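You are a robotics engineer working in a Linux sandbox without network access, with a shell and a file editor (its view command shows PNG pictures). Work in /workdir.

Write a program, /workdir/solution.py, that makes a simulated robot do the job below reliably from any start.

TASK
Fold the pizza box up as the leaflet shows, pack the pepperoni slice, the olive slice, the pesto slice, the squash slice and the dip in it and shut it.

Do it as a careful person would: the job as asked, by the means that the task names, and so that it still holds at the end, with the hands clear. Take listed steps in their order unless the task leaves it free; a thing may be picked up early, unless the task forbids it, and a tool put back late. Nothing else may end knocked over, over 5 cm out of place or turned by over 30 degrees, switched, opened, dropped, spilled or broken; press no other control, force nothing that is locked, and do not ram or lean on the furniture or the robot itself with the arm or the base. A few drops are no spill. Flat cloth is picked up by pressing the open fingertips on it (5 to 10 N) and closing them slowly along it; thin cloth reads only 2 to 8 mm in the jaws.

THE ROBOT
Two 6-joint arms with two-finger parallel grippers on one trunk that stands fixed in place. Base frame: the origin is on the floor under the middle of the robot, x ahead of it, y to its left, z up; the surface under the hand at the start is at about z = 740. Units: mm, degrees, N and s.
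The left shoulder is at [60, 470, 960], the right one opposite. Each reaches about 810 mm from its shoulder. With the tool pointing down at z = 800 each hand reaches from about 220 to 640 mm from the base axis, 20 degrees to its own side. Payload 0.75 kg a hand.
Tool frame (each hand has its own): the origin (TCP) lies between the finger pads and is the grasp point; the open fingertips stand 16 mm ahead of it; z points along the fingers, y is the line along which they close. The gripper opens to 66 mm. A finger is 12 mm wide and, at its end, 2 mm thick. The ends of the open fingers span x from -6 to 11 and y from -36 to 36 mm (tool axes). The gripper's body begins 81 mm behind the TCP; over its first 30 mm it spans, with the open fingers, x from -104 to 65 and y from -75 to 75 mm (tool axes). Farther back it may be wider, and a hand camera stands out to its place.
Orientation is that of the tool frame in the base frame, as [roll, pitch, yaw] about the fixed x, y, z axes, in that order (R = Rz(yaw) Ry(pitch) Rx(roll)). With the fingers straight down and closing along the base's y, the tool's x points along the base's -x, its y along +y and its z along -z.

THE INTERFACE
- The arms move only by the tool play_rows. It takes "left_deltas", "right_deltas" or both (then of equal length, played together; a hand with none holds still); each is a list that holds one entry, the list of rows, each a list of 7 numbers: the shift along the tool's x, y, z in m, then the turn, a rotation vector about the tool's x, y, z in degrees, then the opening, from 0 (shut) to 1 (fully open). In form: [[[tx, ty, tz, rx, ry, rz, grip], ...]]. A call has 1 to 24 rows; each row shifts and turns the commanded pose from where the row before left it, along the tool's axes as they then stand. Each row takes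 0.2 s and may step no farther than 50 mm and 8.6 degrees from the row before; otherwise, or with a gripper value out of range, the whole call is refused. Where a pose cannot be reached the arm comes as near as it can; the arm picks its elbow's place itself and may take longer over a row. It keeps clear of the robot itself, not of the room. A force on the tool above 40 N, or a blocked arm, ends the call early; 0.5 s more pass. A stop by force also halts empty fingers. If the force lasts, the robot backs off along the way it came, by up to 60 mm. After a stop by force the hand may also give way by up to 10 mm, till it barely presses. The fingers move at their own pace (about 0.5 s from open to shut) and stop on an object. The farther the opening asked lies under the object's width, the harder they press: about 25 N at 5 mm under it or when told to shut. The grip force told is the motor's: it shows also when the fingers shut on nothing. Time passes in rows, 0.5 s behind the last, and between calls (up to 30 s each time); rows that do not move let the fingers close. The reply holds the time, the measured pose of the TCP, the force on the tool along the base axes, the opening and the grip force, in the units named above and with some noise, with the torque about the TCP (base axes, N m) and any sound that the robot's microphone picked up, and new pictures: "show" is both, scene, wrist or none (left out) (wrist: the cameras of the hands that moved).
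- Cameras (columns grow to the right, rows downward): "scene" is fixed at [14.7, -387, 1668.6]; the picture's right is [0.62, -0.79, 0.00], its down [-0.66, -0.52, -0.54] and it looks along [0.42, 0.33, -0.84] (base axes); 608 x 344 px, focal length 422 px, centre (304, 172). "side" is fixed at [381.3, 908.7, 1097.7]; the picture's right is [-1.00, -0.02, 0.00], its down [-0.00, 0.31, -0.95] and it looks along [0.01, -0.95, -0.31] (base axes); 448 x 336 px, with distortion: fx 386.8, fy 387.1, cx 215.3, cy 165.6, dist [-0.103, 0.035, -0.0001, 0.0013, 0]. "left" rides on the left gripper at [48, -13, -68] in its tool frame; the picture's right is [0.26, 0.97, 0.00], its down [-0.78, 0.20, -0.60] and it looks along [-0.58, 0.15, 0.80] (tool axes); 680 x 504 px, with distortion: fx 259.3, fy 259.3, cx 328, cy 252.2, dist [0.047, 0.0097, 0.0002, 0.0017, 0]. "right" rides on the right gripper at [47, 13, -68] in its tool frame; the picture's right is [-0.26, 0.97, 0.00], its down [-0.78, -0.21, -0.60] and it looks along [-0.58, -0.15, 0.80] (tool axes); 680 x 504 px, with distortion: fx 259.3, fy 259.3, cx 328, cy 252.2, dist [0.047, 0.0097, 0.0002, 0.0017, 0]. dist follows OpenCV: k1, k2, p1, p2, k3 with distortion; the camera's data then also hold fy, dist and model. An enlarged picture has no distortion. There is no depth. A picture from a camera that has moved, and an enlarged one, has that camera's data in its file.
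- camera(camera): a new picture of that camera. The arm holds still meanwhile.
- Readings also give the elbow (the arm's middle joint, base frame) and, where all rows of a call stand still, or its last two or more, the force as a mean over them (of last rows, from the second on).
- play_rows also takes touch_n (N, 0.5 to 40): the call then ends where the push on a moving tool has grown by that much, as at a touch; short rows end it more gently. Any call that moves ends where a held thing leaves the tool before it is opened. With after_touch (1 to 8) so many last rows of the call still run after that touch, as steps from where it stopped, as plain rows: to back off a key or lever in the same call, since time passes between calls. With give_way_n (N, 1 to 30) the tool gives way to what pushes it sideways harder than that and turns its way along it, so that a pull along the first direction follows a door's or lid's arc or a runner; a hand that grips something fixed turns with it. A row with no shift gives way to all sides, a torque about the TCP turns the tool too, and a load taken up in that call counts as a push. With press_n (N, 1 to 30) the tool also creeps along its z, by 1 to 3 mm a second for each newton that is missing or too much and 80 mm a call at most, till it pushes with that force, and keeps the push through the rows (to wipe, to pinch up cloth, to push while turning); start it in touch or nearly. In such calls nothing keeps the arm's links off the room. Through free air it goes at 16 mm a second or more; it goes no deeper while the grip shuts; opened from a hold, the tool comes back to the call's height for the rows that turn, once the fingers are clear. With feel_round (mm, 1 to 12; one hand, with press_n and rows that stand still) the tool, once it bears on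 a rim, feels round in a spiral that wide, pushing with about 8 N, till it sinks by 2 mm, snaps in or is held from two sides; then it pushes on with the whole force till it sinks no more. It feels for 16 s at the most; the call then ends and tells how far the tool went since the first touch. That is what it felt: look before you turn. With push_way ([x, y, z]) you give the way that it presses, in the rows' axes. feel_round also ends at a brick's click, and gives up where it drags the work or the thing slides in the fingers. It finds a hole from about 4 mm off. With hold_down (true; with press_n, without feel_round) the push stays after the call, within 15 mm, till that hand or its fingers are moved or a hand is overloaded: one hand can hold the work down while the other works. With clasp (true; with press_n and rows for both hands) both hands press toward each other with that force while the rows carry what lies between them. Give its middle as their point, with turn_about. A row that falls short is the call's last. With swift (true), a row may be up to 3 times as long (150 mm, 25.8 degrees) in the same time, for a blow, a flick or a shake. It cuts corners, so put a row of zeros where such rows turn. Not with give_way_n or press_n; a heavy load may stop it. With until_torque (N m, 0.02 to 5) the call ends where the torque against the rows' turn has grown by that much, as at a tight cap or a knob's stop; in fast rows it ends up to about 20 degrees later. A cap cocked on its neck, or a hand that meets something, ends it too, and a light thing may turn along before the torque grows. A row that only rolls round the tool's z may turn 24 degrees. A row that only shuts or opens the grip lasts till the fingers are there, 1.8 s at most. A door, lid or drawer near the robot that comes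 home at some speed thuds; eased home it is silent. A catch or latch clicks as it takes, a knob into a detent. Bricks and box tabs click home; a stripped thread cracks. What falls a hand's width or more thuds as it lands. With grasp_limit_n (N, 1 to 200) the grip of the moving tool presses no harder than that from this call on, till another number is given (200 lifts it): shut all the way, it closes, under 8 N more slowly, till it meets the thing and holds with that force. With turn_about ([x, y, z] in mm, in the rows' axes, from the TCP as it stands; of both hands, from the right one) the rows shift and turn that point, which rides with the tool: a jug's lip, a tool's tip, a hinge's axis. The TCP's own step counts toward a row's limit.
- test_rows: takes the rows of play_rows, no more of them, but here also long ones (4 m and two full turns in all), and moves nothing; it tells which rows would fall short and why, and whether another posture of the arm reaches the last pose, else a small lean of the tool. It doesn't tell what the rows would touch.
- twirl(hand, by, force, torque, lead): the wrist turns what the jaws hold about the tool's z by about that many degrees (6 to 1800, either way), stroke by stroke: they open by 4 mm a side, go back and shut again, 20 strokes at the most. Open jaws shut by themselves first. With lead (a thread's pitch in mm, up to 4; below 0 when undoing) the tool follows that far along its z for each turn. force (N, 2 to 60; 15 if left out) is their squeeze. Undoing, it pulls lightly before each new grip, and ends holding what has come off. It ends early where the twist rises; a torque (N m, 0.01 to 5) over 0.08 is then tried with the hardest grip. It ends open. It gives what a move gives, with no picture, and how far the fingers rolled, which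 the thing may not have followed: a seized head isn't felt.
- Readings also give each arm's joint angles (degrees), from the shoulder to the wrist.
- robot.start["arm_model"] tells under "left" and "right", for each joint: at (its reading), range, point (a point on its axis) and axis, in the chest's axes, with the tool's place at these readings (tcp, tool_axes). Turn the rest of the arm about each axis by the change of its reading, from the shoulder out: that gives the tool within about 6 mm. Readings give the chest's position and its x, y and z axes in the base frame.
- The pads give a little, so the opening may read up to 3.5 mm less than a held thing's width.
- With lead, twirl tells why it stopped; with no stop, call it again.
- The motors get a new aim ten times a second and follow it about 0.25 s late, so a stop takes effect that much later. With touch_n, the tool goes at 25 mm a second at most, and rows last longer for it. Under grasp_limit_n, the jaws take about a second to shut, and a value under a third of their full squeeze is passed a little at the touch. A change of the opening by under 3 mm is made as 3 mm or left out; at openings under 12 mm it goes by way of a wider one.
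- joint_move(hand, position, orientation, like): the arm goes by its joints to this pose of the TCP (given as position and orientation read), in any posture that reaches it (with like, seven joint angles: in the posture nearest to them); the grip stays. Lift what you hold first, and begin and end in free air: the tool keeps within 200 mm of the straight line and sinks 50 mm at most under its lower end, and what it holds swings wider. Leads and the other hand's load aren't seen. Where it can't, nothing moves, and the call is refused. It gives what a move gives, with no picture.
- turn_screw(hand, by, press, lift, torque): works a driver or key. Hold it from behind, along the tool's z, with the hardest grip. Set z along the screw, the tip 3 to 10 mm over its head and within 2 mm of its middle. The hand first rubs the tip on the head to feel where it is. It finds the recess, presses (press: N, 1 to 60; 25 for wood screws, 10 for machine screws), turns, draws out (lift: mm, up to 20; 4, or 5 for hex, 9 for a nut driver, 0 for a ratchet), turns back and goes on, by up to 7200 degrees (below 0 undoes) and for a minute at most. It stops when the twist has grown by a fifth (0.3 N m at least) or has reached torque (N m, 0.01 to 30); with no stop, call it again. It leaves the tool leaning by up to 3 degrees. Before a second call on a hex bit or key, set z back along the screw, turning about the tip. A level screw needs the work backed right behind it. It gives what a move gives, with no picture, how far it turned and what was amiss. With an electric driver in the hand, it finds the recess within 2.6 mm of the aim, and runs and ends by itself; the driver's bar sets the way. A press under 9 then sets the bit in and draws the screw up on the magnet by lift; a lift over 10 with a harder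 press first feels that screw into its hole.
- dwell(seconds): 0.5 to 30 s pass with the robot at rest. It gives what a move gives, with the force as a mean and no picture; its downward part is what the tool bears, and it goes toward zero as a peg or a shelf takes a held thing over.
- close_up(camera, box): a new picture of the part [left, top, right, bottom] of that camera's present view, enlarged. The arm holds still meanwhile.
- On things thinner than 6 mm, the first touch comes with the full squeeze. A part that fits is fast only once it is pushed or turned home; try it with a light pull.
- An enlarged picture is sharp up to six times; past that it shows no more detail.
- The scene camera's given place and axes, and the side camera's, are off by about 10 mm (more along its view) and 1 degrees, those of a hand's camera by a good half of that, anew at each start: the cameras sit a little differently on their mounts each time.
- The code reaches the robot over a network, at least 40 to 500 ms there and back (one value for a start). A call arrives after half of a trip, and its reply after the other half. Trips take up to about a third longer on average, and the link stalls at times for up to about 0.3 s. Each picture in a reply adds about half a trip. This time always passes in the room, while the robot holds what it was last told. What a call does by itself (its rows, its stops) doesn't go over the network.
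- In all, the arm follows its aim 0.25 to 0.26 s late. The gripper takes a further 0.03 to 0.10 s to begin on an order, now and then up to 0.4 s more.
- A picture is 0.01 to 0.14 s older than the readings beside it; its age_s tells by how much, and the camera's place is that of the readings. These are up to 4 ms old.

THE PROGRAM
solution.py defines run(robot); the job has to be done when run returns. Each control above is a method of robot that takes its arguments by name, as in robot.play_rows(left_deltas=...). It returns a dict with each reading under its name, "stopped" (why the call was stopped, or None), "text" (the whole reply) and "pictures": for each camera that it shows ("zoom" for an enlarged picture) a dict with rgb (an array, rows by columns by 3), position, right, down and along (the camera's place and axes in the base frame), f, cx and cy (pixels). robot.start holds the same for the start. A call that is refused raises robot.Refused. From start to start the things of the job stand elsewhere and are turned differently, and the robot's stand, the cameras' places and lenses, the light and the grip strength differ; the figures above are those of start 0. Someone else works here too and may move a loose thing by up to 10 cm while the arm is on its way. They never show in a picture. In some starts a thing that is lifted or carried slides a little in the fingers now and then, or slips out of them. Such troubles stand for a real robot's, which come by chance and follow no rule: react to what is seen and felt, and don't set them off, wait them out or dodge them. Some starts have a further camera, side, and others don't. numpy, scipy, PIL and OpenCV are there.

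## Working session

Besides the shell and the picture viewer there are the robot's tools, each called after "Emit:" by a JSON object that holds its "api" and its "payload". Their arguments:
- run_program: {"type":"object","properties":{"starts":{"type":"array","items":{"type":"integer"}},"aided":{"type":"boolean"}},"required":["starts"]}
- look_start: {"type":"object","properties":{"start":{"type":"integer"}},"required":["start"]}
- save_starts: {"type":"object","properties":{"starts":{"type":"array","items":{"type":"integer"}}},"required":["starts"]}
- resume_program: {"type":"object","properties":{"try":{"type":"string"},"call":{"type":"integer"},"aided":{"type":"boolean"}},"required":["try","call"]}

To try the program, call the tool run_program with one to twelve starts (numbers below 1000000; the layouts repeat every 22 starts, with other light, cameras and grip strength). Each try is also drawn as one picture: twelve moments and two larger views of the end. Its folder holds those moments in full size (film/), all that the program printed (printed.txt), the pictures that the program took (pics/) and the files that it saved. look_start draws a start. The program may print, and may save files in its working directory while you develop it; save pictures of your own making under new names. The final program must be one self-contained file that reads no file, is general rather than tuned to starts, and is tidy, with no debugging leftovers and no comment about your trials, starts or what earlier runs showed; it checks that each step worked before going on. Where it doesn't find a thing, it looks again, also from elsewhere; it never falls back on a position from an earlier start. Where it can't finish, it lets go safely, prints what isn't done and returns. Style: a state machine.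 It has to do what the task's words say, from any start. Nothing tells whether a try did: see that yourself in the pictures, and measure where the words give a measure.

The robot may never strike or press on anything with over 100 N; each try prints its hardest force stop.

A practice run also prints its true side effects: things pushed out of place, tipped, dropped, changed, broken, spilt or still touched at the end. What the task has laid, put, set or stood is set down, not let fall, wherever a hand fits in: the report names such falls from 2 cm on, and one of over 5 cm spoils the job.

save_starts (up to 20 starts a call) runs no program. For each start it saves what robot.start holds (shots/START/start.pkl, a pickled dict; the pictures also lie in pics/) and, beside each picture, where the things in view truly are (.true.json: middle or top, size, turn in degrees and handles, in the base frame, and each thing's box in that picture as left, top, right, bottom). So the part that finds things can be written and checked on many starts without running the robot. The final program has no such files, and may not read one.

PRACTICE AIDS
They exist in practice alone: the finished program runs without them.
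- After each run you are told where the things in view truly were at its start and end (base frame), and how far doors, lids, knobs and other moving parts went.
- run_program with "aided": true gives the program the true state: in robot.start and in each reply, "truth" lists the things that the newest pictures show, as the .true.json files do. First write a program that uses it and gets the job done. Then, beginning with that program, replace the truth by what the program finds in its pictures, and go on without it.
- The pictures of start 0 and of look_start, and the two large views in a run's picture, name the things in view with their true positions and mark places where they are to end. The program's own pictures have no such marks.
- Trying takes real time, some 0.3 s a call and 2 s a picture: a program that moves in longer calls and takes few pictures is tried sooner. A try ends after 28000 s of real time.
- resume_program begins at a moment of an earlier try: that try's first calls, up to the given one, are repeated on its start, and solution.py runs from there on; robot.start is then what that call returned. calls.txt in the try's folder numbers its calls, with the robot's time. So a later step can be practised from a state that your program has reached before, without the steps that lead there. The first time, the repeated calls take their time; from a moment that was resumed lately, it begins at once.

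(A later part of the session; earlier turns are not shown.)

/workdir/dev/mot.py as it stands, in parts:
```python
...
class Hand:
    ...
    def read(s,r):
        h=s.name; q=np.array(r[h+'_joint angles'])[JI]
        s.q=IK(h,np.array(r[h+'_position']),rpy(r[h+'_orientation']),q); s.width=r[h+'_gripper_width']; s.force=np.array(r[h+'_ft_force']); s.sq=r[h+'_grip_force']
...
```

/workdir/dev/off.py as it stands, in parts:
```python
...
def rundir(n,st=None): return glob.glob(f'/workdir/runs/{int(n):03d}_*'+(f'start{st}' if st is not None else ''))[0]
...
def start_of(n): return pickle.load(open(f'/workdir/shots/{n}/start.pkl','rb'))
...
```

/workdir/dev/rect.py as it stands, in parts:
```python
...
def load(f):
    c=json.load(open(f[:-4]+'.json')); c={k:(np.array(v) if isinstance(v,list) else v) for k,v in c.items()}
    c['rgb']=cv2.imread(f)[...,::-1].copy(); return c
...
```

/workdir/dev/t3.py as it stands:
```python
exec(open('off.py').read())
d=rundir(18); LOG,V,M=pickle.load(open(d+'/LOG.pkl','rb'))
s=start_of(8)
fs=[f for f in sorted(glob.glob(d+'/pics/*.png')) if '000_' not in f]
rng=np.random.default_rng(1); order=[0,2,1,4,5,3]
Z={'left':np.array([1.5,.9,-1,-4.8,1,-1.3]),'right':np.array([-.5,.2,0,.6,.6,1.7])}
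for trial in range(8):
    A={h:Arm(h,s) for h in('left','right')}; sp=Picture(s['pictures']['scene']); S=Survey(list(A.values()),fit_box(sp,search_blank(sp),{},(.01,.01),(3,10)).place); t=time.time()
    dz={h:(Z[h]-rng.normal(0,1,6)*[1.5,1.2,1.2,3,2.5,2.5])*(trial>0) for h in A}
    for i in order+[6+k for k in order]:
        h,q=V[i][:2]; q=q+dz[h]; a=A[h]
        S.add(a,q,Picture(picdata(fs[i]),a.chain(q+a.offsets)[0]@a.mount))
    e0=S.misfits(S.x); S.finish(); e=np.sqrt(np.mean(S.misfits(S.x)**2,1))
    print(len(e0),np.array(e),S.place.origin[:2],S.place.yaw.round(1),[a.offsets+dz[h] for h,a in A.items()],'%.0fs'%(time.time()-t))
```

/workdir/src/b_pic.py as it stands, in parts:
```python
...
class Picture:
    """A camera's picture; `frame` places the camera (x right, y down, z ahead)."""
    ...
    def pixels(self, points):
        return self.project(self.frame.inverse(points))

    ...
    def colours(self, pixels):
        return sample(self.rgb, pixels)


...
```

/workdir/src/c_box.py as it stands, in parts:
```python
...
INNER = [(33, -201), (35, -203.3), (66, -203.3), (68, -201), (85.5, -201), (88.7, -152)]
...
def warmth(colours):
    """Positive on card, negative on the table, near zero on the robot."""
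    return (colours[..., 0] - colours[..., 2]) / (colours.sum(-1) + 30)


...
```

```bash
cd /workdir/dev
cat mot.py; python3 - <<'EOF'
exec(open('off.py').read())
np.set_printoptions(precision=2)
LOG,V,M=pickle.load(open(rundir(18)+'/LOG.pkl','rb'))
for h,w,s,q,se in LOG: print(h[0],w.round(0),'sent-q',s-q,se.round(0))
EOF
```

```text
JI=[0,1,3,4,5,6]
FRIC=np.array([.12,.75,.5,.4,.4,.4]); BIAS={'left':np.array([0,.45,-.1,.7,.15,-.4]),'right':np.array([0,.6,-.2,-.6,.3,.3])}
LOG=[]
KP=np.radians([43,265,227,78,37,10.4])
class Hand:
    def __init__(s,name,r,zero):
        s.name=name; s.zero=np.array(zero,float); s.read(r)
        s.cmd=FK(name,s.q); s.qg=s.q.copy(); s.way=np.zeros(6); s.trim=np.zeros(6); s.gap=s.width
        s.goal=s.pose(); s.load=np.zeros(3)
    def read(s,r):
        h=s.name; q=np.array(r[h+'_joint angles'])[JI]
        s.q=IK(h,np.array(r[h+'_position']),rpy(r[h+'_orientation']),q); s.width=r[h+'_gripper_width']; s.force=np.array(r[h+'_ft_force']); s.sq=r[h+'_grip_force']
    def pose(s):
        p,R=FK(s.name,s.q+s.zero); return p+R[:,2]*TIP,R
    def push(s):
        _,_,PP,AA=chain(s.name,s.q+s.zero); tau=(s.qc-FRIC*s.way+BIAS[s.name]-s.trim-s.q)*KP
        J=np.cross(AA,s.pose()[0]-PP)/1000; w=1/np.array([.1,2,2,.5,.3,.1])
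        return np.linalg.lstsq(J*w[:,None],tau*w,rcond=None)[0]
    def row(s,p,R,gap,load):
        q=IK(s.name,p-R[:,2]*TIP,R,s.qg+s.zero)-s.zero
        d=q-s.qg; s.way=np.clip(s.way+d/.25,-1,1); s.qg=q; s.goal=(p,R); s.gap=gap
        _,_,PP,AA=chain(s.name,q+s.zero); s.load=load
        s.qc=q+FRIC*s.way-BIAS[s.name]+s.trim+(np.cross(p-PP,load)*AA).sum(1)/1000/KP
        P,Q=FK(s.name,s.qc); p0,R0=s.cmd; s.cmd=(P,Q)
        return [*(R0.T@(P-p0)/1000),*logR(R0.T@Q),np.clip(gap/66,0,1)]
class Bot2:
    def __init__(s,robot,zero):
        s.robot=robot; s.r=robot.start; s.H={h:Hand(h,s.r,zero[h]) for h in SIGN}; s.truth={}; s.note(s.r)
    def note(s,r):
        for t in r.get('truth',[]): s.truth[t['name'].replace('pizza box ','')]=t
        s.fresh=r.get('truth',[])
    def sync(s):
        A=[];B=[]
        for t in s.fresh:
            m={'pizza box':(0,0),'pizza box left side':(-91.3,0),'pizza box right side':(91.3,0),'pizza box front wall':(0,-95.7),'pizza box back wall':(0,95.7)}.get(t['name'])
            if m is not None: A.append(m);B.append(t.get('pivot',t['centre'])[:2])
        if len(A)<2: print('nosync'); return
        A=np.array(A);B=np.array(B);a=A-A.mean(0);b=B-B.mean(0)
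        th=np.degrees(np.arctan2((a[:,0]*b[:,1]-a[:,1]*b[:,0]).sum(),(a*b).sum()))
        BOX[0]=np.append(B.mean(0)-Rz(th)[:2,:2]@A.mean(0),741); BOX[1]=Rz(th)
    def go(s,left=None,right=None,step=25,turn=6,hold=0,**kw):
        T={h:(t if isinstance(t,list) else [t]) for h,t in(('left',left),('right',right)) if t is not None}
        rows={h:[] for h in T}
        for k in range(max(len(t) for t in T.values())):
            seg={}
            for h,t in T.items():
                w=t[min(k,len(t)-1)]; H=s.H[h]; seg[h]=(H.goal[0],H.goal[1],H.gap,np.array(w[0],float),w[1],w[2] if len(w)>2 else H.gap,H.load,np.array(w[3],float) if len(w)>3 else np.zeros(3))
            N=max(max(1,int(np.ceil(np.linalg.norm(a[7]-a[6])/5)),int(np.ceil(np.linalg.norm(a[3]-a[0])/step)),int(np.ceil(np.linalg.norm(logR(a[1].T@a[4]))/turn))) for a in seg.values())
            for h,(p0,R0,g0,p1,R1,g1,f0,f1) in seg.items():
                w=logR(R0.T@R1)
                for i in range(1,N+1): rows[h].append(s.H[h].row(p0+(p1-p0)*i/N,R0@rv(w*i/N),g0+(g1-g0)*i/N,f0+(f1-f0)*i/N))
        for h in rows: rows[h]+=[[0,0,0,0,0,0,rows[h][-1][6]]]*hold
        n=len(rows[h]); show=kw.pop('show',None)
        for k in range(0,n,24):
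            s.r=s.robot.play_rows(**{h+'_deltas':[[[float(x) for x in l] for l in v[k:k+24]]] for h,v in rows.items()},**kw,**({'show':show} if show and k+24>=n else {}))
            x=[l for l in s.r['text'].split('\n') if not l.startswith(('time_s','left_','right_','chest','left joints','right joints'))]
            if x: print('  TEXT',x)
            if s.r['stopped']: print('STOP',s.r['stopped']); break
        for H in s.H.values(): H.read(s.r)
        s.note(s.r)
        for h in T: H=s.H[h]; LOG.append((h,H.qg.copy(),H.qc.copy(),H.q.copy(),H.way.copy(),H.force,np.array(s.r[h+'_ft_torque']),s.r['time_s']))
        return s.r
    def settle(s,h,n=2,tol=1.):
        H=s.H[h]
        for i in range(n):
            if np.linalg.norm(H.pose()[0]-H.goal[0])<tol: break
            e=H.qg-H.q; big=np.abs(e)>.06
            H.trim+=np.where(big&(np.sign(e)*H.way>.5),e,0)+np.where(big&(np.sign(e)*H.way<=.5),0,0); H.way=np.where(big,np.sign(e),H.way)
            s.go(**{h:H.goal})
    def rep(s,h,tag=''):
        H=s.H[h]; p,R=H.pose()
        print(tag,h[0],'t%.0f'%s.r['time_s'],'p',tob(p),'e',p-H.goal[0],'eR',logR(R@H.goal[1].T),'F',H.force,'w',H.width,H.sq,flush=True)
    def look(s,cam,P,rad):
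        r=zoom(s,cam,P,rad); s.note(r); return r
    def ang(s):
        return {n:t['now'] for n,t in s.truth.items() if abs(t.get('now',0))>.5},s.truth['pizza box']['centre'],s.truth['pizza box']['yaw'],s.truth['pizza box']['tilt']
BOX=[np.array([355.4,48.7,741]),Rz(2.5)]
def W(u,v,z=0): return BOX[0]+BOX[1]@[u,v,z]
def tob(p): return BOX[1].T@(p-BOX[0])
Z8={'left':[1.5,.9,-1,-4.8,1,-1.3],'right':[-.5,.2,0,.6,.6,1.7]}
l [62. 28. 53.  0. 99. 62.] sent-q [ 0.11 -2.04  0.09 -0.12  0.06  0.01] [0. 0. 0. 0. 0. 0.]
l [ 35.  13. 110.  -2.  43. -64.] sent-q [ 0.02 -1.62 -0.13 -0.05  0.03 -0.01] [-1. -1.  1. -1. -1. -1.]
l [49. 33. 81.  5. 81.  3.] sent-q [-0.   -0.24 -0.88  0.32  0.36  0.22] [ 1.  1. -1.  1.  1.  1.]
l [47. 31. 85. 19. 44. 96.] sent-q [-0.18 -1.94 -0.38  0.    0.08  0.23] [-1. -1.  1.  1. -1.  1.]
l [ 54.  12. 112. -24.  69.  -4.] sent-q [ 0.09 -1.28 -0.21 -0.38  0.36 -0.45] [ 1. -1.  1. -1.  1. -1.]
l [ 38.  31.  88.   6.  42. -91.] sent-q [-0.18 -0.09 -1.27  0.13  0.07 -0.55] [-1.  1. -1.  1. -1. -1.]
l [ 27.  -6. 118.  -0.  69.   7.] sent-q [-0.41 -1.29 -0.02 -0.24  0.33 -0.15] [-1. -1.  1. -1.  1.  1.]
r [62. 28. 53.  0. 99. 62.] sent-q [-0.41 -0.36 -1.23 -0.06  0.63 -0.33] [ 1.  1. -1.  0.  1.  1.]
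r [ 35.  13. 110.  -2.  43. -64.] sent-q [-0.05 -1.55  0.13 -0.1  -0.39 -0.04] [-1. -1.  1. -1. -1. -1.]
r [49. 33. 81.  5. 80.  3.] sent-q [-0.06 -0.41 -0.58  0.22  0.03  0.25] [ 1.  1. -1.  1.  1.  1.]
r [47. 31. 85. 19. 44. 95.] sent-q [-0.12 -1.97 -0.27 -0.26  0.07  0.8 ] [-1. -1.  1.  1. -1.  1.]
r [ 54.  12. 112. -24.  69.  -4.] sent-q [ 0.1  -1.56  0.02 -0.35  0.12 -0.37] [ 1. -1.  1. -1.  1. -1.]
r [ 38.  31.  88.   6.  42. -91.] sent-q [-0.01 -0.35 -1.06  0.14 -0.   -0.26] [-1.  1. -1.  1. -1. -1.]
r [ 27.  -6. 118.  -0.  69.   7.] sent-q [-0.06 -1.11 -0.16 -0.23  0.29  0.5 ] [-1. -1.  1. -1.  1.  1.]
```

```bash
cd /workdir/dev
cat > t4.py <<'EOF'
exec(open('off.py').read())
for n in range(22):
    s=start_of(n); p=Picture(s['pictures']['scene']); T=json.load(open(glob.glob(f'../shots/{n}/pics/*scene.true.json')[0]))
    T=T if isinstance(T,list) else T.get('things',T); T={t['name']:t for t in T}
    xs=np.arange(120,420,2.); out=[]
    for y in(-230,-150,330,420):
        P=np.stack([xs,0*xs+y,0*xs+740],-1); w=warmth(p.colours(p.pixels(P)[None]))[0]; c=p.colours(p.pixels(P)[None])[0]
        b=np.convolve((w<-.04)&(c[:,2]>60),np.ones(4),'valid')>=4; out.append(int(xs[b.argmax()]) if b.any() else -1)
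    g=lambda k:(np.array(T[k]['centre'][:2]).round().astype(int).tolist(),round(T[k]['yaw'])) if k in T else None
    print(n,out,g('pizza box'),g('serving board'),g('leaflet'))
print(T.keys()); print(T['dip'],T['olive slice'])
EOF
python3 t4.py
```

```text
0 [214, 214, 212, 212] ([361, 43], -17) ([463, -336], -93) None
1 [356, 230, 298, 400] ([390, -12], -21) None None
2 [-1, 252, 254, 374] ([412, 39], -30) None None
3 [246, 242, 358, 222] ([412, 37], 38) ([446, -324], -84) None
4 [248, 244, -1, 230] ([380, 55], 21) ([470, -330], -97) None
5 [-1, 268, 272, 272] ([408, 18], -8) ([451, -312], -98) None
6 [224, 196, 180, 178] ([366, 38], 2) ([419, -351], -87) None
7 [236, 236, 366, 232] ([400, -3], 33) ([405, -321], -94) None
8 [240, 186, -1, 200] ([355, 49], 3) None None
9 [-1, 222, 404, 218] ([372, -7], 20) ([385, -319], -85) None
10 [-1, 214, 384, 216] ([381, 26], 26) None None
11 [224, 222, 266, 222] ([389, 58], -22) ([403, -306], -91) None
12 [230, 230, -1, 234] ([348, 50], 12) ([391, -354], -95) None
13 [226, 228, 228, 242] ([410, 12], 11) ([429, -324], -100) None
14 [-1, 398, 282, 280] ([472, 38], 8) ([442, -312], -98) None
15 [276, 278, 286, 286] ([402, 45], -10) ([484, -323], -104) None
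16 [228, 228, 216, 216] ([438, 30], -8) None None
17 [188, 190, 198, 258] ([467, 40], 5) ([428, -310], -99) None
18 [264, 264, -1, 268] ([392, 27], 15) None None
19 [-1, -1, 232, 232] ([358, -4], -23) ([388, -308], -85) None
20 [232, 230, 220, 264] ([430, 21], 14) ([397, -330], -93) None
21 [172, 174, 182, 248] ([456, 9], 5) ([388, -303], -89) None
dict_keys(['pizza box', 'pepperoni slice', 'pizza box inside', 'olive slice', 'pesto slice', 'squash slice', 'dip', 'pizza box left side', 'pizza box left back ear', 'pizza box left front ear', 'pizza box back wall', 'pizza box front wall', 'pizza box wall top', 'serving board', 'pizza box inner wall', 'pizza box right side'])
{'name': 'dip', 'centre': [493.0, -302.0, 760.0], 'size': [51.0, 51.0, 21.0], 'yaw': -89.0, 'tilt': 0, 'foot_top_z': [750.0, 771.0]} {'name': 'olive slice', 'centre': [284.0, -349.0, 759.0], 'size': [52.0, 70.0, 18.0], 'yaw': -90.0, 'tilt': 0, 'foot_top_z': [750.0, 768.0], 'box': [388, 135, 415, 155]}
```

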